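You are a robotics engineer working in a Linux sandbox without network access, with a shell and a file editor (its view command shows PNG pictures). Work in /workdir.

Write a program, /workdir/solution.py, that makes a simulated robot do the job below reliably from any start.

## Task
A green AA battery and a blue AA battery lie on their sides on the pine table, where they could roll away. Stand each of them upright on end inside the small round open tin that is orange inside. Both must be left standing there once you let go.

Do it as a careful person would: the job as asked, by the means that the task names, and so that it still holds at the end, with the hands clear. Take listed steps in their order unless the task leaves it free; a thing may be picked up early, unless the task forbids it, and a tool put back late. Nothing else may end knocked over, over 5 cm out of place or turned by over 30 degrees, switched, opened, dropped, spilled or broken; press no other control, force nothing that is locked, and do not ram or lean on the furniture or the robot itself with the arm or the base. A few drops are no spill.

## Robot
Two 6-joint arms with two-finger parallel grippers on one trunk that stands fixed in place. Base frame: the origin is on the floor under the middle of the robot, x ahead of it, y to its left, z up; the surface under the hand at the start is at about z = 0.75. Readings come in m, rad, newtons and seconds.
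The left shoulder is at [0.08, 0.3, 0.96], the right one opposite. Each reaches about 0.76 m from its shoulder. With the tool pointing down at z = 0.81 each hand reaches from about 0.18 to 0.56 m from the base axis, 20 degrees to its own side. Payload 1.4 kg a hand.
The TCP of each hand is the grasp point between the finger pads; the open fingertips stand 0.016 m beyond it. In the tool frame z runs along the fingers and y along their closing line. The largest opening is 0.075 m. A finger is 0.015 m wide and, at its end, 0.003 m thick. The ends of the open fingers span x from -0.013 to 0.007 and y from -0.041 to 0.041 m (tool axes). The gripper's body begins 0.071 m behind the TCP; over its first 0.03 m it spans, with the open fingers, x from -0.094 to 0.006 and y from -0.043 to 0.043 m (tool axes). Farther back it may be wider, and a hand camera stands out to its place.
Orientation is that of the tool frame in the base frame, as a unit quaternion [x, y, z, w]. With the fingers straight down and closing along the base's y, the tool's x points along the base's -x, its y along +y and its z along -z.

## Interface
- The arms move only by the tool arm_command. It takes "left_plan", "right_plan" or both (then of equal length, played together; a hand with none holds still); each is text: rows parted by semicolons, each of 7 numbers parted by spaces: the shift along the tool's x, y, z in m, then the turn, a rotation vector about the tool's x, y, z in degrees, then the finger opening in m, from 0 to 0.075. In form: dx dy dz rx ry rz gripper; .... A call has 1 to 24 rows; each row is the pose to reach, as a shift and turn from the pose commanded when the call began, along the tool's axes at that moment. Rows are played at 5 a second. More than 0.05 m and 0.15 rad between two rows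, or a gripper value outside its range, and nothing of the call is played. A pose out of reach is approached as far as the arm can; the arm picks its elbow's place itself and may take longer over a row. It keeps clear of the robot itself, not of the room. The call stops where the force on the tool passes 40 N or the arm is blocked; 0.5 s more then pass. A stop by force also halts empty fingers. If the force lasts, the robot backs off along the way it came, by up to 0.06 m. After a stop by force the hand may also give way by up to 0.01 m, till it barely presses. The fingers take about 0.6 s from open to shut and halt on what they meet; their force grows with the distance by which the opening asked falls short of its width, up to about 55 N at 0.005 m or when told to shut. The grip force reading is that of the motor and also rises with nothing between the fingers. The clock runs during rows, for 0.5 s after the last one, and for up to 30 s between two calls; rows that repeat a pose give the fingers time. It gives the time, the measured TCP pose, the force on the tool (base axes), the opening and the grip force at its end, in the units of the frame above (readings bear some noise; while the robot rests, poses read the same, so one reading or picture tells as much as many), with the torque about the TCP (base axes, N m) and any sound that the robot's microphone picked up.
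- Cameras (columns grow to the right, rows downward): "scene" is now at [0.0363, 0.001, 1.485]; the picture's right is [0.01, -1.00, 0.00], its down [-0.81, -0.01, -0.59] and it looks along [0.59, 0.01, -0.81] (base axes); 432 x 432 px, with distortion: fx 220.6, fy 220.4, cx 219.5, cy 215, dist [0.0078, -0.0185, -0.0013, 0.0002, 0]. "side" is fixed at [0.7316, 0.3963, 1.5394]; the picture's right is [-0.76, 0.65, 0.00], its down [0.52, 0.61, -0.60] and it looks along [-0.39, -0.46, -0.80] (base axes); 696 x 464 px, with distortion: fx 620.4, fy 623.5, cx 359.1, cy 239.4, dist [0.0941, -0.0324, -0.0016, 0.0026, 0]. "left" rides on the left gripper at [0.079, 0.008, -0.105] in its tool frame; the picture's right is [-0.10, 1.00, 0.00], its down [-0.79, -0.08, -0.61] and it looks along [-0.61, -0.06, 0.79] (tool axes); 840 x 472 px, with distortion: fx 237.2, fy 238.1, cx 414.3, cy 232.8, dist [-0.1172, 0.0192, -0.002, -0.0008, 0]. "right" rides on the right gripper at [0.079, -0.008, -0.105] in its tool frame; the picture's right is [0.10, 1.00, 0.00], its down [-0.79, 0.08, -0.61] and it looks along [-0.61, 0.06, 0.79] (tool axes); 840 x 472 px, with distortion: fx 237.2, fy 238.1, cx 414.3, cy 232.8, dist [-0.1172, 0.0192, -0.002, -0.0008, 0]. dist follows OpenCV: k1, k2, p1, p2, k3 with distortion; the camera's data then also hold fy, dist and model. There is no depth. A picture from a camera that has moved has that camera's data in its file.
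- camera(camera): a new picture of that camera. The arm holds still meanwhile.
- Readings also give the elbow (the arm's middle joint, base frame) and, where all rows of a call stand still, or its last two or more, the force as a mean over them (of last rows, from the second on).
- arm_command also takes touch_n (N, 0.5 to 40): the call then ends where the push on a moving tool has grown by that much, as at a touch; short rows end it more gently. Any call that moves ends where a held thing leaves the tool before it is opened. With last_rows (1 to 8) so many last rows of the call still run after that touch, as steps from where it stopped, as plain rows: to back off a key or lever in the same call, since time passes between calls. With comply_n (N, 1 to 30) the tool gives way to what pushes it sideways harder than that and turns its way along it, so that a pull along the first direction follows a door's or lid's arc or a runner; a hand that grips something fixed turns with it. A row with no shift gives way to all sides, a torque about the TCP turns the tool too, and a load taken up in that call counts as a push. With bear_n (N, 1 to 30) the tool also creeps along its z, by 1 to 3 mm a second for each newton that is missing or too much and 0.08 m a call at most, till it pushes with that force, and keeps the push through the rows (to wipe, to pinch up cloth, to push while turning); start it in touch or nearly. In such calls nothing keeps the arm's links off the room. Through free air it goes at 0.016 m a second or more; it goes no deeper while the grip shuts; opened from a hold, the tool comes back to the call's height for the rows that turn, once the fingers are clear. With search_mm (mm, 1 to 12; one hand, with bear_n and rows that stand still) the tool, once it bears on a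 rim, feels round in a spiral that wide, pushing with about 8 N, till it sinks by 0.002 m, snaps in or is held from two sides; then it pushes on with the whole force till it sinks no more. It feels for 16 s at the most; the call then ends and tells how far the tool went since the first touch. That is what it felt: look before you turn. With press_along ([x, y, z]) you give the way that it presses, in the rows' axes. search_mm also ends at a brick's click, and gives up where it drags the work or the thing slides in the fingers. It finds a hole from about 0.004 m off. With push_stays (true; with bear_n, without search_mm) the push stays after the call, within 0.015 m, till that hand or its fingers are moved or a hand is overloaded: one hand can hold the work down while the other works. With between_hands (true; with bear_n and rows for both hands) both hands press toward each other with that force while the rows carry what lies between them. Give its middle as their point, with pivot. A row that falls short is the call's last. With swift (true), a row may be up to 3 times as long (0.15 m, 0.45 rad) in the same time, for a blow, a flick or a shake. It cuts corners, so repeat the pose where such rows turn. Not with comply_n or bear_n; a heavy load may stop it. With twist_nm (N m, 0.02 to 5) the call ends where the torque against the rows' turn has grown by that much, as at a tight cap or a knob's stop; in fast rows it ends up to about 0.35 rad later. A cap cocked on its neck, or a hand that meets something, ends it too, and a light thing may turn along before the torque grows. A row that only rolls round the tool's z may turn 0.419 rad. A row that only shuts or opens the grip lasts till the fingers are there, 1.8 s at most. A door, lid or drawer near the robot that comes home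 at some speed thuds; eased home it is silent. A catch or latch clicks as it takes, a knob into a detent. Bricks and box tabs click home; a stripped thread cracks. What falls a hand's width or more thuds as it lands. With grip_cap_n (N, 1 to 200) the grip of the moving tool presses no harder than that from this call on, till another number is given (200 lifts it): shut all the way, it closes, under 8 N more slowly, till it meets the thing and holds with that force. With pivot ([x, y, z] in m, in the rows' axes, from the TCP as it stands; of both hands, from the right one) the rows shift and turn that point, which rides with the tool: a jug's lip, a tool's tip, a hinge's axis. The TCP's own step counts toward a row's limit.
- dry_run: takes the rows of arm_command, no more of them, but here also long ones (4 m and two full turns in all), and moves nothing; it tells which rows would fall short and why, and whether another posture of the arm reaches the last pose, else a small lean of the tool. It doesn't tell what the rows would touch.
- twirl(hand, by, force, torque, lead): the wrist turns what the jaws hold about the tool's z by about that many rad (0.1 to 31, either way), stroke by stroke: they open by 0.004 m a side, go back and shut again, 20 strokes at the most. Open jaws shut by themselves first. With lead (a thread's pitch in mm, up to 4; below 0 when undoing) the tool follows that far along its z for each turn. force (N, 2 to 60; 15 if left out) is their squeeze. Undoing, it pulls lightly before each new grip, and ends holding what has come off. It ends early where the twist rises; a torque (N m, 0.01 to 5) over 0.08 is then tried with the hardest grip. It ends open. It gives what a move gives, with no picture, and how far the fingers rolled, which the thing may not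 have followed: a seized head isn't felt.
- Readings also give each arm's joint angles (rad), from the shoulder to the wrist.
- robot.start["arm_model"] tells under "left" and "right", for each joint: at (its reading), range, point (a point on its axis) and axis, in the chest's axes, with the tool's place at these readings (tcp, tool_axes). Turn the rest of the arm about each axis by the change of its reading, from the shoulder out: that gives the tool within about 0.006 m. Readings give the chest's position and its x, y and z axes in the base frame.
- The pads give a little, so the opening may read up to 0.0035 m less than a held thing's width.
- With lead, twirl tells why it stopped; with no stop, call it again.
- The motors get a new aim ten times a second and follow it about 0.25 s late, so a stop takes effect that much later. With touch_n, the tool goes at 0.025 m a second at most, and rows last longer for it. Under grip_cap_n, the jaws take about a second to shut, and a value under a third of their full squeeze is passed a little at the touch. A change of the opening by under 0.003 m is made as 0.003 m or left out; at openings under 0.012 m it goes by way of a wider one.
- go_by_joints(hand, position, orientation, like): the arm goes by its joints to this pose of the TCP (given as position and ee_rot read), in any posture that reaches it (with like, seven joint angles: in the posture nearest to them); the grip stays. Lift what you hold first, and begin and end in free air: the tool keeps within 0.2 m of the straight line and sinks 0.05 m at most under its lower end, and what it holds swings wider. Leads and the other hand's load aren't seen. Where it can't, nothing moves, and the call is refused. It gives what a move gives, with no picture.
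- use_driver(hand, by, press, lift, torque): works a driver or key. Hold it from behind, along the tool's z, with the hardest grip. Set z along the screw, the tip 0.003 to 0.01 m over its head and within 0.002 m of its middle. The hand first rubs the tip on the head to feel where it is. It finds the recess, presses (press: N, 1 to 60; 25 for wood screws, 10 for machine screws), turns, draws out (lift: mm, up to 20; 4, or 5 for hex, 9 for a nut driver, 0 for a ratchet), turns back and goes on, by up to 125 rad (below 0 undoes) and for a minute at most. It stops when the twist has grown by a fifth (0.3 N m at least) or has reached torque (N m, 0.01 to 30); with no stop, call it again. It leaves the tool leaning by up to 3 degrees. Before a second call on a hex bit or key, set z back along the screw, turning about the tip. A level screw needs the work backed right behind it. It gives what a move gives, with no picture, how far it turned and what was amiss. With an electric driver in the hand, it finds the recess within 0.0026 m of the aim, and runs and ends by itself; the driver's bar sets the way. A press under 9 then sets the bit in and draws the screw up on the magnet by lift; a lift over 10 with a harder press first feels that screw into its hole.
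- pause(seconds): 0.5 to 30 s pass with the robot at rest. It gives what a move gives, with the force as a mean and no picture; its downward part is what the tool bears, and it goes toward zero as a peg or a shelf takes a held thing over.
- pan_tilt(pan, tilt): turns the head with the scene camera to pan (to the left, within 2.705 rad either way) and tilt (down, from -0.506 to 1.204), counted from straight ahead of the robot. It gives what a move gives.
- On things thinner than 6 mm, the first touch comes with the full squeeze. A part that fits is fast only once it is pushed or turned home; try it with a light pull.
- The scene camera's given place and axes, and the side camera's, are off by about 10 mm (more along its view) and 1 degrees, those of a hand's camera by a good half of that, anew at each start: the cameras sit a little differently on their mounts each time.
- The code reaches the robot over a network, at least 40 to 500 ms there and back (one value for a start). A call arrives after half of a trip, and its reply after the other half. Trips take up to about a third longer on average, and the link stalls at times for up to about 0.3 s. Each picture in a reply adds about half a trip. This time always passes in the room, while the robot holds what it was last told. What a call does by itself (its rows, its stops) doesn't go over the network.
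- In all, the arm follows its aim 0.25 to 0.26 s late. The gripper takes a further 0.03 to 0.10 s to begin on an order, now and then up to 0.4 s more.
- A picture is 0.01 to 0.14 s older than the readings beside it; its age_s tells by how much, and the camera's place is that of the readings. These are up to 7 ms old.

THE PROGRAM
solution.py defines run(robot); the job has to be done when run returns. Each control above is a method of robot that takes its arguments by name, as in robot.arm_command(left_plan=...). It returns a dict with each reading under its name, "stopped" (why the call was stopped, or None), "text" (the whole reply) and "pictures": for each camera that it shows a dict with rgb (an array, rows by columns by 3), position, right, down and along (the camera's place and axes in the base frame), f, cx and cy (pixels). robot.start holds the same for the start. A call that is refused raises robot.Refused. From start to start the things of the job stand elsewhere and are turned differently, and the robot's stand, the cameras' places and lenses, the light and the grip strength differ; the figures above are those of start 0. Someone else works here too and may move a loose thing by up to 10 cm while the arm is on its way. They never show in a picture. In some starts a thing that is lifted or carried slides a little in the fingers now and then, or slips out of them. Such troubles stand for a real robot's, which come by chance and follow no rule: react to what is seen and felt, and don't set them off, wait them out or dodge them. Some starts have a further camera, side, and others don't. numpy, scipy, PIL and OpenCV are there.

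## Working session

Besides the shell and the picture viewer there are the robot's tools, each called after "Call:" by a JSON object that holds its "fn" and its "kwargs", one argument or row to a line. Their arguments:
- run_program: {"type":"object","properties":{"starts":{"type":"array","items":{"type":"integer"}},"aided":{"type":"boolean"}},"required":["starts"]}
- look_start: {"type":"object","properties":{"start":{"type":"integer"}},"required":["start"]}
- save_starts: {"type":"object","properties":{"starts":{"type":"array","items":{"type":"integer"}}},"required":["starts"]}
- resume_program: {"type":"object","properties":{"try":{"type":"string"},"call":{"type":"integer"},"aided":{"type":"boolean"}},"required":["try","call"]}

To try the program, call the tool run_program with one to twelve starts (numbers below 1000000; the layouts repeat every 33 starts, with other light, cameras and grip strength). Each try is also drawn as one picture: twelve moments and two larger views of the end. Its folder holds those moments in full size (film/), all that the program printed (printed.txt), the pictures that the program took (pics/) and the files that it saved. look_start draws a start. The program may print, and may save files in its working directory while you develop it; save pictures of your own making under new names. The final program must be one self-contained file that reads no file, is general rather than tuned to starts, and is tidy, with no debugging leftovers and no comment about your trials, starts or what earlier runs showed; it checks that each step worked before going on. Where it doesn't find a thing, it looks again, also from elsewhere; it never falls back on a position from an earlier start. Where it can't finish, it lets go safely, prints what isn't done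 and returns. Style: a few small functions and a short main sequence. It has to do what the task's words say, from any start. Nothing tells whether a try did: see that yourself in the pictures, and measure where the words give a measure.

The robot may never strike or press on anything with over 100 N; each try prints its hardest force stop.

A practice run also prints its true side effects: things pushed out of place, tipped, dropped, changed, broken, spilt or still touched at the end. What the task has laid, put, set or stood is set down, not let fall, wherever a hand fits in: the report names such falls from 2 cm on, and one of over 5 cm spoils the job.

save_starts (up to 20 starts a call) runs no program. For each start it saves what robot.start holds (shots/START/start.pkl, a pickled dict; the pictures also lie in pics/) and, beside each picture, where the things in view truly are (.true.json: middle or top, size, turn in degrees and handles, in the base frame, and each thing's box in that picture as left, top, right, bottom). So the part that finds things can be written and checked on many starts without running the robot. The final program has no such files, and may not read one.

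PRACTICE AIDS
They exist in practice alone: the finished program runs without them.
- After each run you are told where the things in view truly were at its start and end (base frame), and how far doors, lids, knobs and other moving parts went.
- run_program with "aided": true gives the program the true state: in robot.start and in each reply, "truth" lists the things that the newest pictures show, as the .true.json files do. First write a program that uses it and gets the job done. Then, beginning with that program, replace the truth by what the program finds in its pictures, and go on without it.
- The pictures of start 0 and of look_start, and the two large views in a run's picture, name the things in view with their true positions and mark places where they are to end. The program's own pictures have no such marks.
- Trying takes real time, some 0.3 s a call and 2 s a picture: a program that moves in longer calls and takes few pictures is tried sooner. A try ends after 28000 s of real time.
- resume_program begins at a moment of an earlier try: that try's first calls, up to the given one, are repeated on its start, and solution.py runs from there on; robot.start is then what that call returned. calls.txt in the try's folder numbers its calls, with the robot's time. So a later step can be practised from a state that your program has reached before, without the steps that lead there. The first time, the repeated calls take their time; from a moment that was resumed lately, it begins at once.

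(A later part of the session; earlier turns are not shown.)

```bash
cd /workdir && wc -l core.py dev.py t_plan.py && cat core.py
```

```text
  615 core.py
   43 dev.py
   31 t_plan.py
  689 total
"""Stand a green and a blue AA battery on their flat ends in the small open tin.

A battery is gripped with the hand leaning over its plus end, so that a quarter turn about the closing
line sets it upright with the hand clear of the tin. One that points the wrong way for this is first laid
down anew. The arms' readings are loose, so every fine move is measured with the hand's own camera.
"""
import itertools
from collections import namedtuple

import cv2
import numpy as np
from scipy.ndimage import map_coordinates
from scipy.optimize import least_squares
from scipy.spatial.transform import Rotation

UP = np.array([0.0, 0.0, 1.0])
COLOURS = ("green", "blue")
TABLE = 0.75
LENGTH, RADIUS, SLEEVE = 0.050, 0.0071, 0.042  # battery; its coloured sleeve begins at the flat end
TIN_RADIUS, TIN_HEIGHT, TIN_FLOOR = 0.037, 0.022, 0.004
LID_RADIUS, LABEL_RADIUS, LID_TOP = 0.095, 0.0727, TABLE + 0.079  # the big tin under the small one
SLOT = 0.016  # each battery stands this far from the tin's middle
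GRIP_AT = 0.033  # the fingertips' distance from the flat end
WIDE, NARROW = 0.075, 0.036

# In tool axes: the point between the fingertips, an open finger's edges and balls that cover the hand.
TIPS = np.array([0.002, 0.0, 0.016])
FINGER_INSIDE = np.array([[-0.0456, 0.0395, -0.030], [-0.009, 0.0375, 0.012]])
FINGER_OUTSIDE = np.array([[0.0055, 0.0402, 0.016], [0.0055, 0.0451, -0.0114], [0.0055, 0.0588, -0.044]])
HAND_BALLS = np.array([[x, y, -0.075, 0.008] for x in (0.0, -0.045, -0.088) for y in (-0.05, 0.0, 0.05)]
                      + [[-0.01, y, -0.035, 0.008] for y in (-0.04, 0.04)]
                      + [[0.088, 0.0, -0.117, 0.028], [-0.044, 0.0, -0.16, 0.045], [-0.083, 0.0, -0.22, 0.05]])

Battery = namedtuple("Battery", "centre axis")  # the axis points to the plus end
Grip = namedtuple("Grip", "arm lean roll way")  # way is 1 with the camera toward the flat end, else -1


class Setback(Exception):
    """A step did not work; the scene has to be looked at anew."""


# ---------------------------------------------------------------- geometry

def unit(v):
    return v / np.linalg.norm(v, axis=-1, keepdims=True)


def turn(vector):
    return Rotation.from_rotvec(vector).as_matrix()


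def heading(angle):
    return np.array([np.cos(angle), np.sin(angle), 0.0])


def bearing(v):
    return np.arctan2(v[1], v[0])


def tool_axes(ahead, pitch):
    """Tool pointing down, its camera looking along `ahead`, then pitched forward by `pitch` degrees."""
    side = np.cross(UP, ahead)
    return turn(-np.radians(pitch) * side) @ np.column_stack([-ahead, side, -UP])


def arc(centre, radius, first, last, count):
    return np.array([centre + radius * heading(a) for a in np.linspace(first, last, count)])


def strokes(corners, each=1):
    """Cut a polyline into short strokes: an array of (start, end) pairs."""
    points = np.vstack([np.linspace(a, b, each, endpoint=False) for a, b in zip(corners, corners[1:])]
                       + [corners[-1]])
    return np.stack([points[:-1], points[1:]], 1)


# ---------------------------------------------------------------- seeing

class View:
    """A picture with its camera's place and lens."""

    def __init__(self, robot, camera, shift=0.0):
        picture = robot.camera(camera=camera)["pictures"][camera]
        self.rgb = picture["rgb"].astype(np.float32)
        self.eye = np.array(picture["position"]) + shift
        self.axes = np.column_stack([picture[k] for k in ("right", "down", "along")])
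        self.lens = np.array([[picture["f"], 0, picture["cx"]],
                              [0, picture.get("fy", picture["f"]), picture["cy"]], [0, 0, 1]])
        self.dist = np.array(picture.get("dist", np.zeros(5)), float)

    def pixels(self, points):
        local = (np.reshape(points, (-1, 3)) - self.eye) @ self.axes
        uv = cv2.projectPoints(local, np.zeros(3), np.zeros(3), self.lens, self.dist)[0]
        return uv.reshape(*np.shape(points)[:-1], 2)

    def on_plane(self, uv, point, normal=UP):
        flat = cv2.undistortPointsIter(np.reshape(uv, (-1, 1, 2)).astype(float), self.lens, self.dist,
                                       None, None, (3, 50, 1e-3))[:, 0]
        rays = np.c_[flat, np.ones(len(flat))] @ self.axes.T
        return self.eye + rays * ((point - self.eye) @ normal / (rays @ normal))[:, None]

    def facing(self, uv, point, axis):
        """Pixels as (along, across) on the plane through a line that faces the camera."""
        across = unit(np.cross(axis, self.eye - point))
        offsets = self.on_plane(uv, point, np.cross(across, axis)) - point
        return offsets @ axis, offsets @ across

    def colours(self, points):
        uv = self.pixels(points)
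        return np.stack([sample(self.rgb[..., k], uv) for k in range(3)], -1)


def sample(image, uv):
    return map_coordinates(image, [uv[..., 1], uv[..., 0]], order=1, mode="nearest")


def shares(rgb):
    """Red, green and blue as shares of the brightness, damped in the dark."""
    return np.moveaxis(rgb / (rgb.sum(-1, keepdims=True) + 30), -1, 0)


def largest(mask):
    count, labels, stats, _ = cv2.connectedComponentsWithStats(mask.astype(np.uint8))
    return labels == 1 + stats[1:, cv2.CC_STAT_AREA].argmax() if count > 1 else mask


def patches(view, colour):
    """The pixels of each patch that has a battery's colour."""
    r, g, b = shares(cv2.GaussianBlur(view.rgb, (0, 0), 0.6))
    tint = np.minimum(g - r, g + r - 2 * b) if colour == "green" else np.minimum(b - r, 2 * (b - g))
    mask = cv2.morphologyEx((tint > 0.045).astype(np.uint8), cv2.MORPH_CLOSE, np.ones((7, 7), np.uint8))
    for contour in cv2.findContours(mask, cv2.RETR_EXTERNAL, cv2.CHAIN_APPROX_SIMPLE)[0]:
        if len(contour) > 2:
            inside = cv2.fillConvexPoly(np.zeros_like(mask), cv2.convexHull(contour), 1) > 0
            if inside.sum() >= 8 and tint[inside].mean() > 0.045:
                yield np.argwhere(inside)[:, ::-1]


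def find_battery(view, colour, near, within):
    """The battery that lies level within some distance of `near`, at its height; None if there is none."""
    found = []
    for uv in patches(view, colour):
        points = view.on_plane(uv, near)
        middle = points.mean(0)
        axis = np.linalg.svd(points - middle, full_matrices=False)[2][0]
        along, across = view.facing(uv, middle, axis)
        length, width = np.sqrt(12) * along.std(), np.sqrt(12) * across.std()
        if np.linalg.norm(middle - near) < within and 0.026 < length < 0.075 and width < 0.022:
            found.append((length * width, middle, axis, length))
    if not found:
        return None
    _, middle, axis, length = max(found, key=lambda f: f[0])
    beyond = np.outer(length / 2 + np.linspace(0.002, 0.006, 5), axis)
    ends = [view.colours(middle + way * beyond).mean(0) for way in (1, -1)]
    whiteness = [end[2] - 0.5 * end[0] for end in ends]
    axis = axis if whiteness[0] > whiteness[1] else -axis
    return Battery(middle + (LENGTH - SLEEVE) / 2 * axis, axis)


def fit_outline(view, shade, outline, spread, reach):
    """Fit outline(x), strokes with `shade` higher on their left, to the picture's edges.

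    x is expected within `spread` of zero, and the outline within `reach` pixels.
    Returns x and, for each stroke, whether it lies on an edge."""
    def project(x):
        uv = view.pixels(outline(x))
        return uv.mean(1), unit(uv[:, 1] - uv[:, 0]) @ [[0, -1], [1, 0]]

    def rise(at, normal, blur, width):
        image = cv2.GaussianBlur(shade, (0, 0), blur)
        return np.clip(sample(image, at + width * normal) - sample(image, at - width * normal), -0.5, 0.5)

    def solve(x, goal, normal, weight):
        def residuals(x):
            return np.r_[weight * ((project(x)[0] - goal) * normal).sum(1), x / spread]
        return least_squares(residuals, x, x_scale=spread, loss="soft_l1", max_nfev=15).x

    x = np.zeros(len(spread))
    at, normal = project(x)
    shifts = np.array(list(itertools.product(range(-reach, reach + 1, 2), repeat=2)))
    x = solve(x, at + shifts[rise(at + shifts[:, None], normal, 2, 4).sum(1).argmax()], normal, 0.2)
    for span, blur in ((9, 2), (9, 2), (6, 1.5), (4, 1), (2.5, 0.7), (2.5, 0.7)):
        at, normal = project(x)
        offsets = np.linspace(-span, span, 41)[:, None]
        steps = rise(at + offsets[..., None] * normal, normal, blur, blur)
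        peak = np.maximum(steps - 0.8 * steps.max(0), 0) + 1e-9
        offset = (peak * offsets).sum(0) / peak.sum(0)
        found = (steps.max(0) > 0.08) & (np.abs(offset) < 0.8 * span)
        x = solve(x, at + offset[:, None] * normal, normal, found * 2.5 / span)
    return x, found & (np.abs(offset) < 1.2)


def fit_tin(view, tin, lid):
    """The middle of the tin's floor and the true upward direction, as this view has them; None if unsure."""
    towards, half = bearing(view.eye - tin), np.arccos(TIN_RADIUS / np.linalg.norm((view.eye - tin)[:2]))
    foot = arc(0 * UP, TIN_RADIUS, towards + half, towards - half, 21)
    rim = arc(TIN_HEIGHT * UP, TIN_RADIUS, towards - half, towards + half - 2 * np.pi, 25)
    small = np.vstack([strokes(foot), strokes([foot[-1], rim[0]], 6), strokes(rim), strokes([rim[-1], foot[0]], 6)])
    label = strokes(arc(lid - tin, LABEL_RADIUS, 0, 2 * np.pi, 101))

    def outline(x):
        return tin + x[:3] + np.vstack([small, label + [x[5], x[6], 0]]) @ turn([x[3], x[4], 0]).T

    pale = view.rgb[..., 2] / (view.rgb[..., 0] + 15)
    x, good = fit_outline(view, pale, outline, np.array([0.02, 0.02, 0.02, 0.07, 0.07, 0.006, 0.006]), 50)
    log("tin", np.round(x, 4), good[:len(small)].mean(), good[len(small):].mean(), draw=(view, outline(x), good))
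    if good[:len(small)].mean() < 0.35 or good[len(small):].mean() < 0.35:
        return None
    up = turn([x[3], x[4], 0]) @ UP
    return tin + x[:3] + TIN_FLOOR * up, up


class Scene:
    """The table, the wall behind it, the two tins and the batteries, from the head's camera."""

    def __init__(self, robot):
        robot.pan_tilt(pan=0.0, tilt=1.0)
        self.view = View(robot, "scene")
        step = 0.005
        x, y = np.mgrid[0.15:1.1:step, -0.75:0.75:step]
        grid = np.stack([x, y, 0 * x], -1)
        self.lid, self.tin = self.find_tins(grid + LID_TOP * UP, step)
        colours = np.moveaxis(shares(self.view.colours(grid + TABLE * UP)), 0, -1)
        ring = np.abs(np.linalg.norm((grid - self.lid)[..., :2], axis=-1) - 0.17) < 0.03
        wood = np.abs(colours - np.median(colours[ring], 0)).max(-1) < 0.03
        wood = largest(cv2.morphologyEx(wood.astype(np.uint8), cv2.MORPH_OPEN, np.ones((5, 5), np.uint8)))
        corners = cv2.boxPoints(cv2.minAreaRect(grid[wood][:, :2].astype(np.float32)))
        depth = unit(np.r_[min(np.diff(corners[:3], axis=0), key=np.linalg.norm), 0])
        self.back = depth * np.sign(depth @ self.lid)
        self.wall = (corners @ self.back[:2]).max()
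        room = step * cv2.distanceTransform(np.pad(wood, 1).astype(np.uint8), cv2.DIST_L2, 5)[1:-1, 1:-1]
        self.spots = grid[::6, ::6][room[::6, ::6] > 0.055] + (TABLE + RADIUS) * UP
        log("scene", self.lid, self.tin, self.back, self.wall, len(self.spots), image=wood)

    def find_tins(self, grid, step):
        """The middles of the big tin's red lid and of the small tin's foot on it."""
        r, g, b = shares(self.view.colours(grid))
        red = (g < 0.4 * r) & (b > 0.6 * g) & (r > 0.4)
        reach = int(LID_RADIUS / step) + 2
        away = step * np.hypot(*np.mgrid[-reach:reach + 1, -reach:reach + 1])
        band = (away > LABEL_RADIUS) & (away < LID_RADIUS)
        label = (away > 0.75 * LABEL_RADIUS) & (away < 0.9 * LABEL_RADIUS)
        match = cv2.filter2D(red.astype(np.float32), -1, band / band.sum() - label / label.sum())
        lid = grid.reshape(-1, 3)[match.argmax()]
        r, g, b = shares(self.view.colours(grid + TIN_HEIGHT / 2 * UP))
        disc = away < TIN_RADIUS
        orange = cv2.filter2D((b < 0.5 * r).astype(np.float32), -1, disc / disc.sum())
        orange *= np.linalg.norm(grid - lid, axis=-1) < LID_RADIUS - TIN_RADIUS
        if match.max() < 0.3 or orange.max() < 0.6:
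            raise Setback("the tin is not in view")
        return lid, grid[orange > orange.max() - 0.06].mean(0)

    def clearance(self, points):
        """How far each point is from the tins, the wall and the robot's own platform."""
        def tower(middle, radius, top):
            return np.maximum(np.linalg.norm((points - middle)[:, :2], axis=1) - radius, points[:, 2] - top)
        return np.min([tower(self.lid, LID_RADIUS, LID_TOP), tower(self.tin, TIN_RADIUS, LID_TOP + 0.056),
                       self.wall - points @ self.back, np.maximum(points[:, 0] - 0.17, points[:, 2] - 0.9)], 0)

    def hand_clearance(self, position, axes):
        points = position + HAND_BALLS[:, :3] @ axes.T
        return (np.minimum(self.clearance(points), points[:, 2] - TABLE + 0.008) - HAND_BALLS[:, 3]).min()


# ---------------------------------------------------------------- arms

class Arm:
    """One arm: its kinematics, its latest reading and the pose last commanded."""

    def __init__(self, robot, name):
        self.robot, self.name = robot, name
        model, chest = robot.start["arm_model"][name], np.array(robot.start["chest position"])
        self.rest, self.range = np.array(model["at"]), np.array(model["range"])
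        self.links = list(zip(np.array(model["point"]) + chest, np.array(model["axis"])))
        self.tool = np.array(model["tcp"]) + chest, np.array(model["tool_axes"]).T
        self.base = self.links[0][0] * [1, 1, 0]
        self.mount = None
        self.take(robot.start)
        self.aim, self.opening = (self.position, self.axes), self.width

    def take(self, reply):
        self.position = np.array(reply[self.name + "_position"])
        self.axes = Rotation.from_quat(reply[self.name + "_ee_rot"]).as_matrix()
        self.joints, self.width = np.array(reply[self.name + "_joint angles"]), reply[self.name + "_width"]
        if reply["stopped"]:
            self.aim = self.position, self.axes
            raise Setback(reply["stopped"])

    def forward(self, joints):
        """The tool's position and axes, and their Jacobian."""
        spin, shift, frames = np.eye(3), np.zeros(3), []
        for (point, axis), angle in zip(self.links, joints - self.rest):
            frames.append((spin @ point + shift, spin @ axis))
            step = cv2.Rodrigues(axis * angle)[0]
            spin, shift = spin @ step, shift + spin @ (point - step @ point)
        position, (points, axes) = spin @ self.tool[0] + shift, np.swapaxes(frames, 0, 1)
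        return position, spin @ self.tool[1], np.hstack([np.cross(axes, position - points), axes]).T

    def solve(self, position, axes, margin=0.1, loose=False):
        """Joint angles for a pose, off the limits and with a bent elbow; `loose` lets the axes give way."""
        low, high = self.range.T + np.outer([margin, -margin], np.ptp(self.range, axis=1) > 0)
        low[3] = 0.55 + margin
        weight = np.repeat([1, 0.03 if loose else 0.2], 3)
        joints = self.rest
        for _ in range(30):
            at, spin, jacobian = self.forward(joints)
            error = weight * np.r_[position - at, Rotation.from_matrix(axes @ spin.T).as_rotvec()]
            if np.linalg.norm(error) < 3e-4:
                return joints
            push = jacobian.T @ (weight * error)
            jacobian = weight[:, None] * jacobian * ~((joints <= low) & (push < 0) | (joints >= high) & (push > 0))
            step = jacobian.T @ np.linalg.solve(jacobian @ jacobian.T + 1e-4 * np.eye(6), error)
            joints = np.clip(joints + step * min(1, 0.5 / np.abs(step).max()), low, high)
        return joints if loose else None

    def go(self, joints):
        position, axes, _ = self.forward(joints)
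        reply = self.robot.go_by_joints(hand=self.name, position=position.tolist(), like=joints.tolist(),
                                        orientation=Rotation.from_matrix(axes).as_quat().tolist())
        self.aim = position, axes
        self.take(reply)

    def move(self, position, axes, opening=None, stride=0.02, wait=0):
        """Command a straight move."""
        self.opening = self.opening if opening is None else opening
        shift = (position - self.aim[0]) @ self.aim[1]
        twist = Rotation.from_matrix(self.aim[1].T @ axes).as_rotvec(degrees=True)
        count = min(int(max(np.linalg.norm(shift) / stride, np.linalg.norm(twist) / 5)) + 1, 24 - wait)
        parts = np.minimum(np.arange(1, count + wait + 1) / count, 1)
        rows = [" ".join(f"{v:.5f}" for v in (*part * shift, *part * twist, self.opening)) for part in parts]
        reply = self.robot.arm_command(**{self.name + "_plan": ";".join(rows)})
        self.aim = position, axes
        self.take(reply)

    def shift(self, by, **how):
        self.move(self.aim[0] + by, self.aim[1], **how)

    def trim(self, position, axes, **how):
        """Move so that the reading comes to this pose, allowing for how the soft joints trail."""
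        self.move(self.aim[0] + position - self.position, axes @ self.axes.T @ self.aim[1], **how)

    def set_fingers(self, opening, wait=0):
        self.move(*self.aim, opening=opening, wait=wait)

    def touch_down(self, most):
        """Sink in small steps till the hand no longer follows."""
        for _ in range(int(most / 0.004) + 1):
            before = self.position[2]
            self.shift(-0.004 * UP)
            if before - self.position[2] < 0.0015:
                return

    def tips(self):
        return self.position + self.axes @ TIPS

    def holds(self):
        return self.opening == 0 and 0.008 < self.width < 0.018

    def look(self):
        """A picture from the hand; the first one with wide fingers tells how the camera sits on its mount."""
        view = View(self.robot, self.name)
        if self.mount is None and self.opening == WIDE:
            finger = np.vstack([strokes(FINGER_INSIDE, 14), strokes(FINGER_OUTSIDE, 9)])
            both = np.vstack([finger, (finger * [1, -1, 1])[:, ::-1]])
            x, good = fit_outline(view, np.log(view.rgb[..., 0] + 15),
                                  lambda x: self.position + (both + x) @ self.axes.T, np.full(3, 0.005), 20)
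            log("mount", x, good.mean(), draw=(view, self.position + (both + x) @ self.axes.T, good))
            self.mount = -x if good.mean() > 0.55 else None
        if self.mount is not None:
            view.eye = view.eye + self.axes @ self.mount
        return view

    def raised(self, joints, height):
        position, axes, _ = self.forward(joints)
        return self.solve(np.r_[position[:2], height], axes, loose=True) if position[2] < height - 0.01 else joints

    def travel(self, scene, goal):
        """Go to the joint angles `goal` by the lowest way that is clear."""
        def clearance(joints):
            position, axes, _ = self.forward(joints)
            load = min(scene.clearance(position[None])[0], position[2] - TABLE + 0.015) - 0.035
            return min(scene.hand_clearance(position, axes), load)

        enough = min(0.025, clearance(self.joints) - 0.004, clearance(goal) - 0.004)
        for height in (0.0, 0.84, 0.88, 0.92, 0.96, 1.0):
            stops = [self.joints, self.raised(self.joints, height), self.raised(goal, height), goal]
            if all(clearance(q) > enough for a, b in zip(stops, stops[1:]) for q in np.linspace(a, b, 16)):
                break
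        log("travel", self.name, height, enough)
        for before, stop in zip(stops, stops[1:]):
            if np.abs(stop - before).max() > 0.01:
                self.go(stop)

    def park(self, scene=None):
        """Fold the arm away to its own side, out of the head's view and of the other arm's way."""
        outward = heading(np.sign(self.base[1]) * np.radians(70))
        goal = self.solve(self.base + 0.22 * outward + 0.99 * UP, tool_axes(outward, 0), loose=True)
        if scene:
            self.travel(scene, goal)
        elif np.abs(goal - self.joints).max() > 0.15:
            self.go(self.raised(self.joints, 0.99))
            self.go(goal)


# ---------------------------------------------------------------- planning

def grip_pose(battery, grip):
    """The tool's pose with the fingertips on the table at either side of the battery."""
    axes = turn(np.radians(grip.roll) * battery.axis) @ tool_axes(grip.way * battery.axis, -grip.lean)
    along = GRIP_AT - LENGTH / 2 if grip.way > 0 and grip.lean >= 20 else 0.0
    under = -np.cross(axes[:, 1], grip.way * battery.axis)
    return battery.centre + along * battery.axis - RADIUS * under - axes @ TIPS, axes


def can_grip(scene, battery, grip, margin=0.1):
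    position, axes = grip_pose(battery, grip)
    return (scene.hand_clearance(position, axes) > 0.012
            and all(grip.arm.solve(position + lift * UP, axes, margin) is not None for lift in (0.04, 0.0)))


def standing_axes(scene, grip, slot):
    """The tool's axes that hold the battery upright over its slot; None if the arm can't reach it."""
    for swing in (0, 15, -15, 30, -30):
        ahead = heading(bearing(slot - grip.arm.base) + np.radians(swing))
        axes = tool_axes(ahead, 90 - grip.lean)
        position = slot + (TIN_FLOOR + GRIP_AT) * UP + RADIUS * ahead - axes @ TIPS
        if (scene.clearance((position + axes @ HAND_BALLS[-3, :3])[None])[0] > HAND_BALLS[-3, 3] + 0.008
                and all(grip.arm.solve(position + lift * UP, axes) is not None for lift in (0.0, 0.04))):
            return axes
    return None


def upending_grip(scene, arms, battery, slot, margin=0.1):
    """A grip from which the battery can be stood in the tin, or None."""
    for (lean, roll), arm in itertools.product(((25, 0), (20, 0), (25, 8), (25, -8)), arms):
        grip = Grip(arm, lean, roll, 1)
        if can_grip(scene, battery, grip, margin) and standing_axes(scene, grip, slot) is not None:
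            return grip
    return None


def plan(scene, arms, battery, slot):
    """How to grip the battery, and how to lay it anew first (None where that is not needed)."""
    arms = sorted(arms, key=lambda arm: np.linalg.norm(battery.centre - arm.base))
    grip = upending_grip(scene, arms, battery, slot)
    if grip:
        return grip, None
    places = [(arm, Battery(spot, heading(bearing(spot - arm.base) + np.radians(angle))))
              for arm in arms for spot in scene.spots if 0.25 < np.linalg.norm((spot - arm.base)[:2]) < 0.42
              for angle in (-90, -60, -30, 0, 30, 60, 90)]
    places.sort(key=lambda p: np.linalg.norm(p[1].centre - battery.centre) - 0.02 * p[1].axis @ battery.axis)
    slants = sorted(itertools.product((15, 0, -15, -28, -38), (0, 10, -10, 20, -20)),
                    key=lambda s: 15 - s[0] + 3 * abs(s[1]))
    for (lean, roll), arm, way in itertools.product(slants, arms, (1, -1)):
        grip = Grip(arm, lean, roll, way)
        if can_grip(scene, battery, grip):
            for next_arm, place in places[:400]:
                if (can_grip(scene, place, grip._replace(roll=0))
                        and upending_grip(scene, [next_arm], place, slot, margin=0.22)):
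                    return grip, place
    raise Setback("the battery is out of reach")


# ---------------------------------------------------------------- steps

def pick(scene, colour, battery, grip):
    """Grip the battery. Returns None once it is held, or where it lies if the grip does not suit that."""
    arm = grip.arm
    position, axes = grip_pose(battery, grip)
    arm.set_fingers(WIDE)
    arm.travel(scene, arm.solve(position + 0.04 * UP, axes))
    for lift in (0.02, 0.012, 0.0, 0.0):
        level = battery.centre if lift else np.r_[battery.centre[:2], arm.tips()[2] + RADIUS]
        seen = find_battery(arm.look(), colour, level, 0.16)
        log("seen", seen)
        if seen is None:
            raise Setback(f"the {colour} battery is not where it was")
        if grip.lean < 0 and seen.axis @ battery.axis < 0:
            seen = seen._replace(axis=-seen.axis)
        if np.linalg.norm(seen.centre - battery.centre) > 0.04 or seen.axis @ battery.axis < 0.9:
            arm.shift(0.04 * UP)
            return seen._replace(centre=np.r_[seen.centre[:2], TABLE + RADIUS])
        battery = seen
        position, axes = grip_pose(battery, grip)
        if lift:
            arm.trim(position + lift * UP, axes, opening=NARROW)
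        elif np.linalg.norm((position - arm.position)[:2]) > 0.004:
            arm.trim(np.r_[position[:2], arm.position[2]], axes)
        else:
            break
        if lift == 0.012:
            arm.touch_down(0.03)
    arm.set_fingers(0.0)
    if not arm.holds():
        raise Setback(f"the fingers missed the {colour} battery")
    arm.move(arm.position + 0.045 * UP, arm.aim[1])
    if not arm.holds():
        raise Setback(f"the {colour} battery slipped out")
    return None


def lay(scene, grip, place):
    """Put the held battery down on the table."""
    arm = grip.arm
    position, axes = grip_pose(place, grip._replace(roll=0))
    arm.travel(scene, arm.solve(position + 0.04 * UP, axes))
    arm.move(position + 0.025 * UP, axes)
    arm.trim(position + 0.012 * UP, axes)
    arm.touch_down(0.03)
    arm.set_fingers(0.022, wait=2)
    arm.set_fingers(NARROW)
    arm.move(arm.position + 0.045 * UP, arm.aim[1])


def held_foot(arm, view, colour, axis):
    """The middle of the held battery's flat end, in tool axes."""
    middle = TIPS + RADIUS * np.cross([0, 1, 0], axis)
    for uv in sorted(patches(view, colour), key=len, reverse=True):
        along, across = view.facing(uv, arm.position + arm.axes @ middle, arm.axes @ axis)
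        if len(uv) > 150 and np.abs(across).max() < 0.02 and -0.055 < along.min() < -0.008:
            log("held", along.min(), along.max(), across.mean(), np.sqrt(12) * across.std())
            return middle + (np.percentile(along, 1) - 0.0005) * axis
    raise Setback(f"the {colour} battery is not seen in the fingers")


def stand(scene, colour, grip, slot):
    """Carry the held battery to its slot in the tin, set it down upright and draw back."""
    arm = grip.arm
    axes = standing_axes(scene, grip, slot)
    ahead, axis = unit(axes[:, 2] * [1, 1, 0]), axes.T @ UP
    arm.travel(scene, arm.solve(slot + 0.105 * UP - 0.06 * ahead, axes, loose=True))
    tin = scene.tin
    for attempt in range(5):
        view = arm.look()
        foot, fit = held_foot(arm, view, colour, axis), fit_tin(view, tin, tin + scene.lid - scene.tin)
        if fit is None:
            raise Setback("the tin is not where it was")
        floor, up = fit
        tin = floor - TIN_FLOOR * up
        tilt = np.cross(arm.axes @ axis, up)
        axes = turn(tilt) @ arm.axes
        position = floor + turn(np.cross(UP, up)) @ (slot - scene.tin) - axes @ foot
        height = (arm.position + arm.axes @ foot - floor) @ up
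        off = np.linalg.norm(np.cross(position - arm.position, up))
        log("over", np.degrees(tilt), height, position + height * up - arm.position)
        if off < 0.005 and np.linalg.norm(tilt) < np.radians(2) and height < 0.04:
            break
        arm.trim(position + 0.032 * up, axes)
    arm.trim(position + 0.008 * up, axes, stride=0.006)
    arm.trim(position - 0.002 * up, axes, stride=0.003)
    log("down", position - arm.position, look=arm)
    arm.set_fingers(0.022, wait=2)
    arm.set_fingers(NARROW)
    log("open", look=arm)
    arm.move(arm.position + 0.04 * UP - 0.06 * ahead, arm.aim[1], stride=0.012)
    return upright(scene, arm, tin)


def upright(scene, arm, tin):
    """The colours of the batteries that the hand's camera sees standing in the tin."""
    view = arm.look()
    fit = fit_tin(view, tin, tin + scene.lid - scene.tin)
    floor, up = fit or (tin + TIN_FLOOR * UP, UP)
    seen = set()
    for colour in COLOURS:
        for uv in patches(view, colour):
            along, across = view.facing(uv, floor, up)
            log("upright", colour, len(uv), along.min(), along.max(), across.min(), across.max())
            if (len(uv) > 60 and abs(along.max() - SLEEVE) < 0.006
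                    and np.abs(across).max() < 1.2 * TIN_RADIUS and np.ptp(across) < 0.019):
                seen.add(colour)
    return seen


def transfer(scene, arms, colour, slot):
    """Bring one battery from the table into the tin. Returns the colours then seen standing."""
    battery = find_battery(scene.view, colour, np.array([0.45, 0.0, TABLE + RADIUS]), 0.65)
    log("battery", colour, battery)
    if battery is None:
        raise Setback(f"the {colour} battery is not in view")
    for _ in range(5):
        grip, place = plan(scene, arms, battery, slot)
        log("plan", grip.arm.name, grip[1:], place)
        for arm in arms:
            if arm is not grip.arm:
                arm.park()
        elsewhere = pick(scene, colour, battery, grip)
        if elsewhere:
            battery = elsewhere
        elif place:
            lay(scene, grip, place)
            battery = place
        else:
            return stand(scene, colour, grip, slot)
    raise Setback(f"the {colour} battery does not stay put")


def run(robot):
    arms = [Arm(robot, "left"), Arm(robot, "right")]
    standing = set()
    for _ in range(3):
        colour = next((c for c in COLOURS if c not in standing), None)
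        if colour is None:
            break
        try:
            for arm in arms:
                arm.park()
            scene = Scene(robot)
            far = unit(scene.tin * [1, 1, 0])
            standing = transfer(scene, arms, colour, scene.tin + (-SLOT if standing else SLOT) * far)
        except Setback as why:
            print("Setback:", why)
    for arm in arms:
        arm.park()
    print("standing:", sorted(standing))
```

```bash
cd /workdir && cat dev.py t_plan.py mk.sh kin.py mt.py vis.py; ls; ls runs
```

```text
# ======== development wrapper
import pickle, time
np.set_printoptions(precision=4, suppress=True, linewidth=200)
_N = [0]; _PICS = []
def log(tag, *a, draw=None, image=None, look=None):
    print(tag, *[np.round(x, 4) if isinstance(x, float) else x for x in a])
    if look is not None: look.look()
    if draw is not None:
        view, S, good = draw; uv = view.pixels(S).mean(1)
        x0, y0 = np.maximum(uv.min(0) - 25, 0).astype(int); x1, y1 = (uv.max(0) + 25).astype(int)
        crop = view.rgb[y0:y1, x0:x1, ::-1]
        if crop.size:
            im = cv2.resize((255 * (crop / 255) ** .7).astype(np.uint8), None, fx=2, fy=2, interpolation=cv2.INTER_CUBIC)
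            for p, g in zip(uv, good): cv2.circle(im, tuple(((p - [x0, y0] + .5) * 2).astype(int).tolist()), 1, (255, 255, 0) if g else (255, 0, 255), -1)
            cv2.imwrite(f"d{_N[0]:03d}_{tag}.png", im)
    if image is not None: cv2.imwrite(f"d{_N[0]:03d}_{tag}.png", (image * 255).astype(np.uint8)[::-1, ::-1])
class _Proxy:
    def __init__(s, robot): s._r = robot; s.start = robot.start; s.Refused = robot.Refused
    def __getattr__(s, name):
        def call(**kw):
            _N[0] += 1; r = getattr(s._r, name)(**kw)
            if name == "camera":
                T = [t for t in r.get("truth", [])]
                _PICS.append((_N[0], kw["camera"], r["pictures"][kw["camera"]], T, dict(_STATE)))
                print(f"  #{_N[0]} pic {kw['camera']}", *[f"[{t['centre']} y{t['yaw']} t{t['tilt']}]" for t in T if "batt" in t["name"]])
            return r
        return call
_STATE = {}
_take = Arm.take
def _take2(s, reply):
    try: _take(s, reply)
    finally:
        _STATE[s.name] = (s.position, s.axes, s.width, s.mount)
        if hasattr(s, "aim"):
            print(f"  #{_N[0]} {s.name[0]} t{reply['t']} {s.position} lag {np.round((s.position - s.aim[0]) * 1e3, 1)} {np.round(Rotation.from_matrix(s.axes @ s.aim[1].T).as_rotvec(degrees=True), 1)} F{reply[s.name + '_wrist_force']} w{s.width}", reply["stopped"] or "",
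                  *[l for l in reply["text"].split("\n") if "sound" in l or "short" in l or "heard" in l or "reach" in l])
Arm.take = _take2
_run = run
def run(robot):
    try: _run(_Proxy(robot))
    finally: pickle.dump(_PICS, open("log.pkl", "wb"))
import pickle,time,sys
exec(open('core.py').read())
from kin import truth
def log(*a,image=None,**k):
    global IM; IM=image
class Fake:
    def __init__(s,st): s.start=st
    def camera(s,camera): return s.start
    def pan_tilt(s,**k): pass
np.set_printoptions(precision=3,suppress=True)
ims=[]
for s in range(40):
    st=pickle.load(open(f'shots/{s}/start.pkl','rb')); R=Fake(st); T=truth(s)
    try: sc=Scene(R)
    except Setback as e: print(s,e); continue
    ims.append((IM*255).astype(np.uint8)[::-1,::-1,None].repeat(3,2))
    tin=[t['centre'] for t in T if t['name']=='round pick tin'][0]
    o=f'{s} tin err {np.round((sc.tin-tin)[:2]*1e3)} off {np.round((sc.lid-sc.tin)[:2]*1e3)} wall {np.degrees(bearing(sc.back)):.0f} {sc.wall-sc.back@tin:.2f} n{len(sc.spots)}'
    arms=[Arm(R,'left'),Arm(R,'right')]
    B=sorted([t for t in T if 'batt' in t['name']],key=lambda t:-t['centre'][1])
    for c,t,sg in zip(COLOURS,B,(1,-1)):
        b=find_battery(sc.view,c,np.array([.45,0,.757]),.65); tb=Battery(np.array(t['centre']),heading(np.radians(t['yaw'])))
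        o+=f' | {c[0]} '+('None' if b is None else f'{np.linalg.norm(b.centre-tb.centre)*1e3:.0f}mm {np.degrees(np.arccos(np.clip(b.axis@tb.axis,-1,1))):.0f}d')
        if len(sys.argv)>1:
            t0=time.time()
            try: g,pl=plan(sc,arms,tb,sc.tin+sg*SLOT*unit(sc.tin*[1,1,0])); o+=f' {g.arm.name[0]}{g[1:]} '+('' if pl is None else f'mv{np.linalg.norm(pl.centre-tb.centre):.2f}')
            except Setback as e: o+=' UNREACH'
            o+=f' {time.time()-t0:.1f}s'
    print(o)
from vis import tile
tile(ims,6,'v/a.png')
cat core.py dev.py > solution.py
import numpy as np, pickle, json
from scipy.spatial.transform import Rotation as Rot
UP=np.array([0,0,1.])
def rot(v): return Rot.from_rotvec(v).as_matrix()
def axrot(a,t):
    K=np.array([[0,-a[2],a[1]],[a[2],0,-a[0]],[-a[1],a[0],0]])
    return np.eye(3)+np.sin(t)*K+(1-np.cos(t))*K@K
class Kin:
    def __init__(s,start,hand):
        m=start['arm_model'][hand]; J=[0,1,3,4,5,6]
        s.at=np.array(m['at'])[J]; s.rng=np.array(m['range'])[J]
        c=np.array(start['chest position'])
        s.pt=np.array(m['point'])[J]+c; s.ax=np.array(m['axis'])[J]; s.ax/=np.linalg.norm(s.ax,axis=1)[:,None]
        s.tcp=np.array(m['tcp'])+c; s.R=np.array(m['tool_axes']).T
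    def fk(s,q):
        R=np.eye(3); t=np.zeros(3); P=[];A=[]
        for p,a,d in zip(s.pt,s.ax,q-s.at):
            P.append(R@p+t); A.append(R@a)
            Q=axrot(a,d); t=t+R@(p-Q@p); R=R@Q
        return R@s.tcp+t, R@s.R, np.array(P), np.array(A)
    def ik(s,p,R,q=None,n=60):
        q=s.at.copy() if q is None else q.copy()
        for i in range(n):
            p0,R0,P,A=s.fk(q)
            e=np.r_[p-p0,0.2*Rot.from_matrix(R@R0.T).as_rotvec()]
            if np.linalg.norm(e)<3e-4: return q,True
            J=np.vstack([np.cross(A,p0-P).T,0.2*A.T])
            d=J.T@np.linalg.solve(J@J.T+2e-4*np.eye(6),e)
            q=np.clip(q+d*min(1,0.5/np.abs(d).max()),s.rng[:,0]+.03,s.rng[:,1]-.03)
        return q,False
def truth(s):
    T={}
    for c in ['scene','left','right','side']:
        for t in json.load(open(f'shots/{s}/pics/000_{c}.true.json'))['things']: T[(t['name'],tuple(t['centre']))]=t
    return list(T.values())
def pick_R(b,th,rho):
    # b: minus->plus ; th lean toward plus end (body side), rho roll about b
    z=-np.cos(th)*UP-np.sin(th)*b; x=-np.cos(th)*b+np.sin(th)*UP
    R=np.column_stack([x,np.cross(z,x),z]); return axrot(b,rho)@R
def place_R(az,phi):
    f=np.array([np.cos(az),np.sin(az),0]); z=np.sin(phi)*f-np.cos(phi)*UP; x=-np.cos(phi)*f-np.sin(phi)*UP
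    return np.column_stack([x,np.cross(z,x),z])
if __name__=='__main__':
    st=pickle.load(open('shots/0/start.pkl','rb'))
    K={h:Kin(st,h) for h in('left','right')}
    for s in range(33):
        T=truth(s); tin=[np.array(t['centre']) for t in T if t['name']=='round pick tin'][0]
        out=f'{s:2d} tin {tin[:2]} '
        for h in K:
            sh=K[h].pt[0]; az=np.arctan2(*(tin-sh)[1::-1]); r=np.hypot(*(tin-sh)[:2])
            ok=[ph for ph in(50,55,60,65,70,75) if all(K[h].ik(np.r_[tin[:2],z],place_R(az,np.radians(ph)))[1] for z in(.865,.93))]
            out+=f'{h[0]} r={r:.2f} phi>={ok[0] if ok else None} '
        print(out)
        for t in T:
            if 'battery' in t['name']:
                c=np.array(t['centre']); b=np.array([np.cos(np.radians(t['yaw'])),np.sin(np.radians(t['yaw'])),0])
                o=f'      bat {c[:2]} {t["yaw"]} '
                for h in K:
                    r=np.hypot(*(c-K[h].pt[0])[:2])
                    if r>.68: continue
                    d=[rho for rho in(0,10,-10,20,-20,30,-30) if K[h].ik(c+[0,0,.005],pick_R(b,np.radians(25),np.radians(rho)))[1]]
                    a=[(abs(rho),abs(th),sg,th) for rho in(0,10,-10,20,-20,30,-30) for th in (0,-15,15,-30,30) for sg in(1,-1) if K[h].ik(c+[0,0,.005],pick_R(sg*b,np.radians(th),np.radians(rho)),n=30)[1]]
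                    o+=f'| {h[0]} r={r:.2f} direct {d[:1]} any {min(a) if a else None} '
                print(o)
import sys,cv2,numpy as np,glob
# mt.py out cols scale crop(x0,y0,x1,y1 or -) files...
out,cols,sc,crop=sys.argv[1],int(sys.argv[2]),float(sys.argv[3]),sys.argv[4]
ims=[]
for f in sys.argv[5:]:
    im=cv2.imread(f)
    if crop!='-':
        x0,y0,x1,y1=map(int,crop.split(',')); im=im[y0:y1,x0:x1]
    im=cv2.resize(im,None,fx=sc,fy=sc,interpolation=cv2.INTER_CUBIC if sc>1 else cv2.INTER_AREA)
    cv2.putText(im,f.split('/')[-1][:-4],(5,18),0,.55,(255,255,255),1); ims.append(im)
h=max(i.shape[0] for i in ims); w=max(i.shape[1] for i in ims)
ims=[cv2.copyMakeBorder(i,0,h-i.shape[0],0,w-i.shape[1],0) for i in ims]
while len(ims)%cols: ims.append(np.zeros_like(ims[0]))
cv2.imwrite(out,np.vstack([np.hstack(ims[i:i+cols]) for i in range(0,len(ims),cols)]))
import numpy as np, cv2, pickle
from scipy.spatial.transform import Rotation as Rot
from scipy.optimize import least_squares
from scipy.ndimage import map_coordinates
class View:
    def __init__(s,pic):
        s.rgb=pic['rgb']; s.p=np.array(pic['position'],float); s.R=np.column_stack([pic['right'],pic['down'],pic['along']])
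        s.K=np.array([[pic['f'],0,pic['cx']],[0,pic.get('fy',pic['f']),pic['cy']],[0,0,1]]); s.dist=np.array(pic.get('dist',np.zeros(5)),float)
    def pixc(s,P): return cv2.projectPoints(np.ascontiguousarray(np.reshape(P,(-1,3)),float),np.zeros(3),np.zeros(3),s.K,s.dist)[0][:,0]
    def pix(s,P): return s.pixc((np.reshape(P,(-1,3))-s.p)@s.R)
    def rays(s,uv):
        xy=cv2.undistortPointsIter(np.reshape(uv,(-1,1,2)).astype(float),s.K,s.dist,None,None,(3,60,1e-4))[:,0]
        return np.c_[xy,np.ones(len(xy))]@s.R.T
    def on_plane(s,uv,z):
        d=s.rays(uv); return s.p+d*((z-s.p[2])/d[:,2:])
def circle(c,r,n=90):
    a=np.linspace(0,2*np.pi,n,endpoint=False); return c+r*np.c_[np.cos(a),np.sin(a),0*a]
def draw(v,curves,box=None,sc=3):
    allp=np.vstack(curves)
    if box is None: box=[*np.maximum(allp.min(0)-25,0).astype(int),*(allp.max(0)+25).astype(int)]
    x0,y0,x1,y1=box; im=cv2.resize(np.ascontiguousarray(v.rgb[y0:y1,x0:x1,::-1]),None,fx=sc,fy=sc,interpolation=cv2.INTER_CUBIC)
    for c,col in zip(curves,[(255,255,0),(255,0,255),(0,255,0),(0,255,255),(255,128,0)]*3):
        for p in c: cv2.circle(im,tuple(((p-[x0,y0]+.5)*sc).astype(int)),1,col,-1)
    return im
def tile(ims,cols,out):
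    h=max(i.shape[0] for i in ims); w=max(i.shape[1] for i in ims)
    ims=[cv2.copyMakeBorder(i,0,h-i.shape[0],0,w-i.shape[1],0) for i in ims]
    while len(ims)%cols: ims.append(np.zeros_like(ims[0]))
    cv2.imwrite(out,np.vstack([np.hstack(ims[i:i+cols]) for i in range(0,len(ims),cols)]))
def pics(run):
    return [(c,p,r) for tag,r in pickle.load(open(run+'/log.pkl','rb')) for c,p in r.get('pictures',{}).items()]
base.py
core.py
dev.py
kin.py
lst.py
mk.sh
mont.py
mt.py
p_vis.py
pics
runs
shots
solution.py
start0
t_fing.py
t_fing2.py
t_plan.py
t_tin.py
t_tip.py
v
vis.py
003_start0
004_start0
005_start0
006_start0
```

View /workdir/v/a.png

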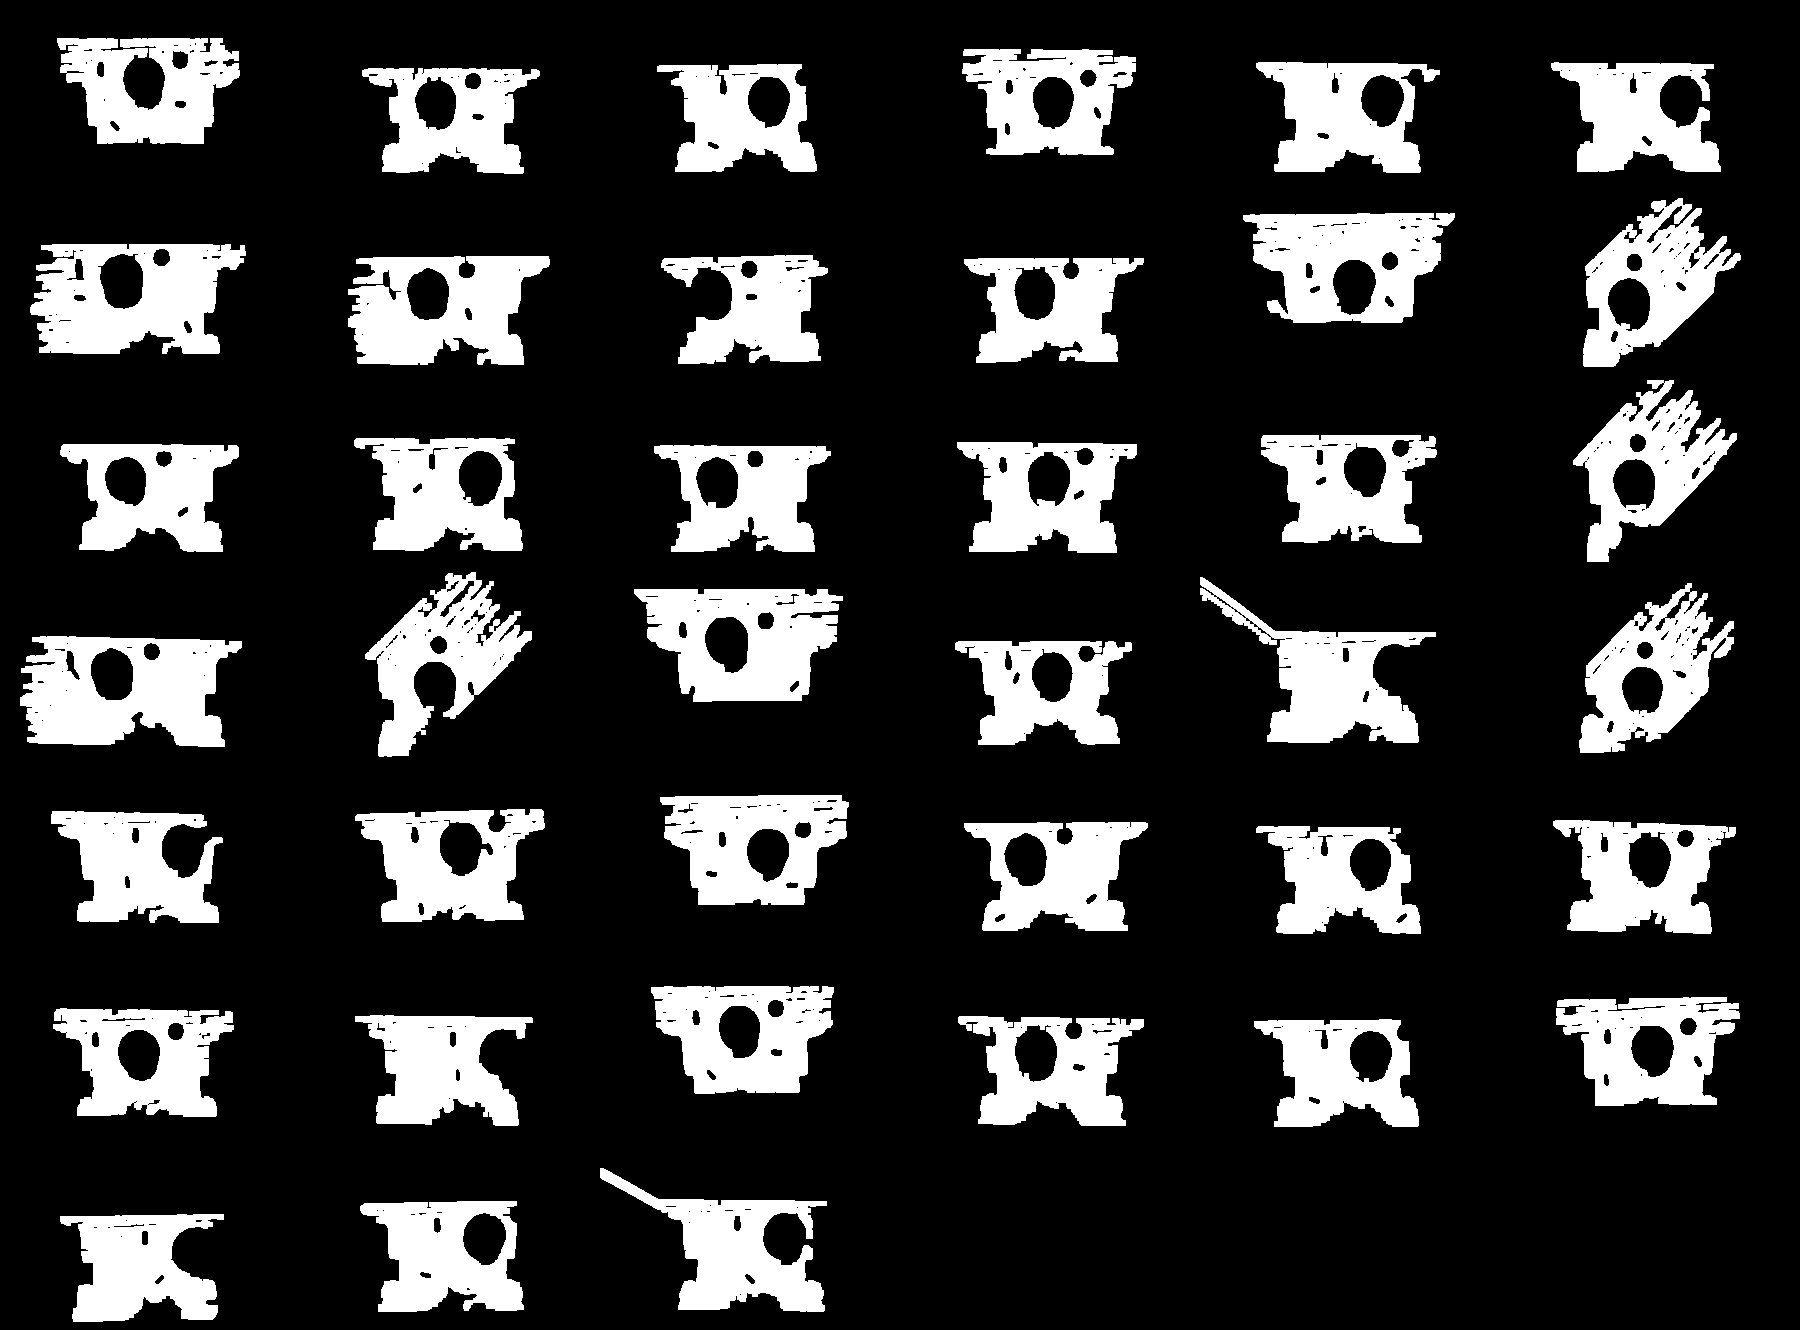

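```bash
cd /workdir && python3 mt.py v/b.png 5 0.9 40,60,400,380 $(for s in 0 3 11 12 18 20 21 23 24 27 31 36 39 6 9; do echo shots/$s/pics/000_scene.png; done)
```

```text
(no output)
```

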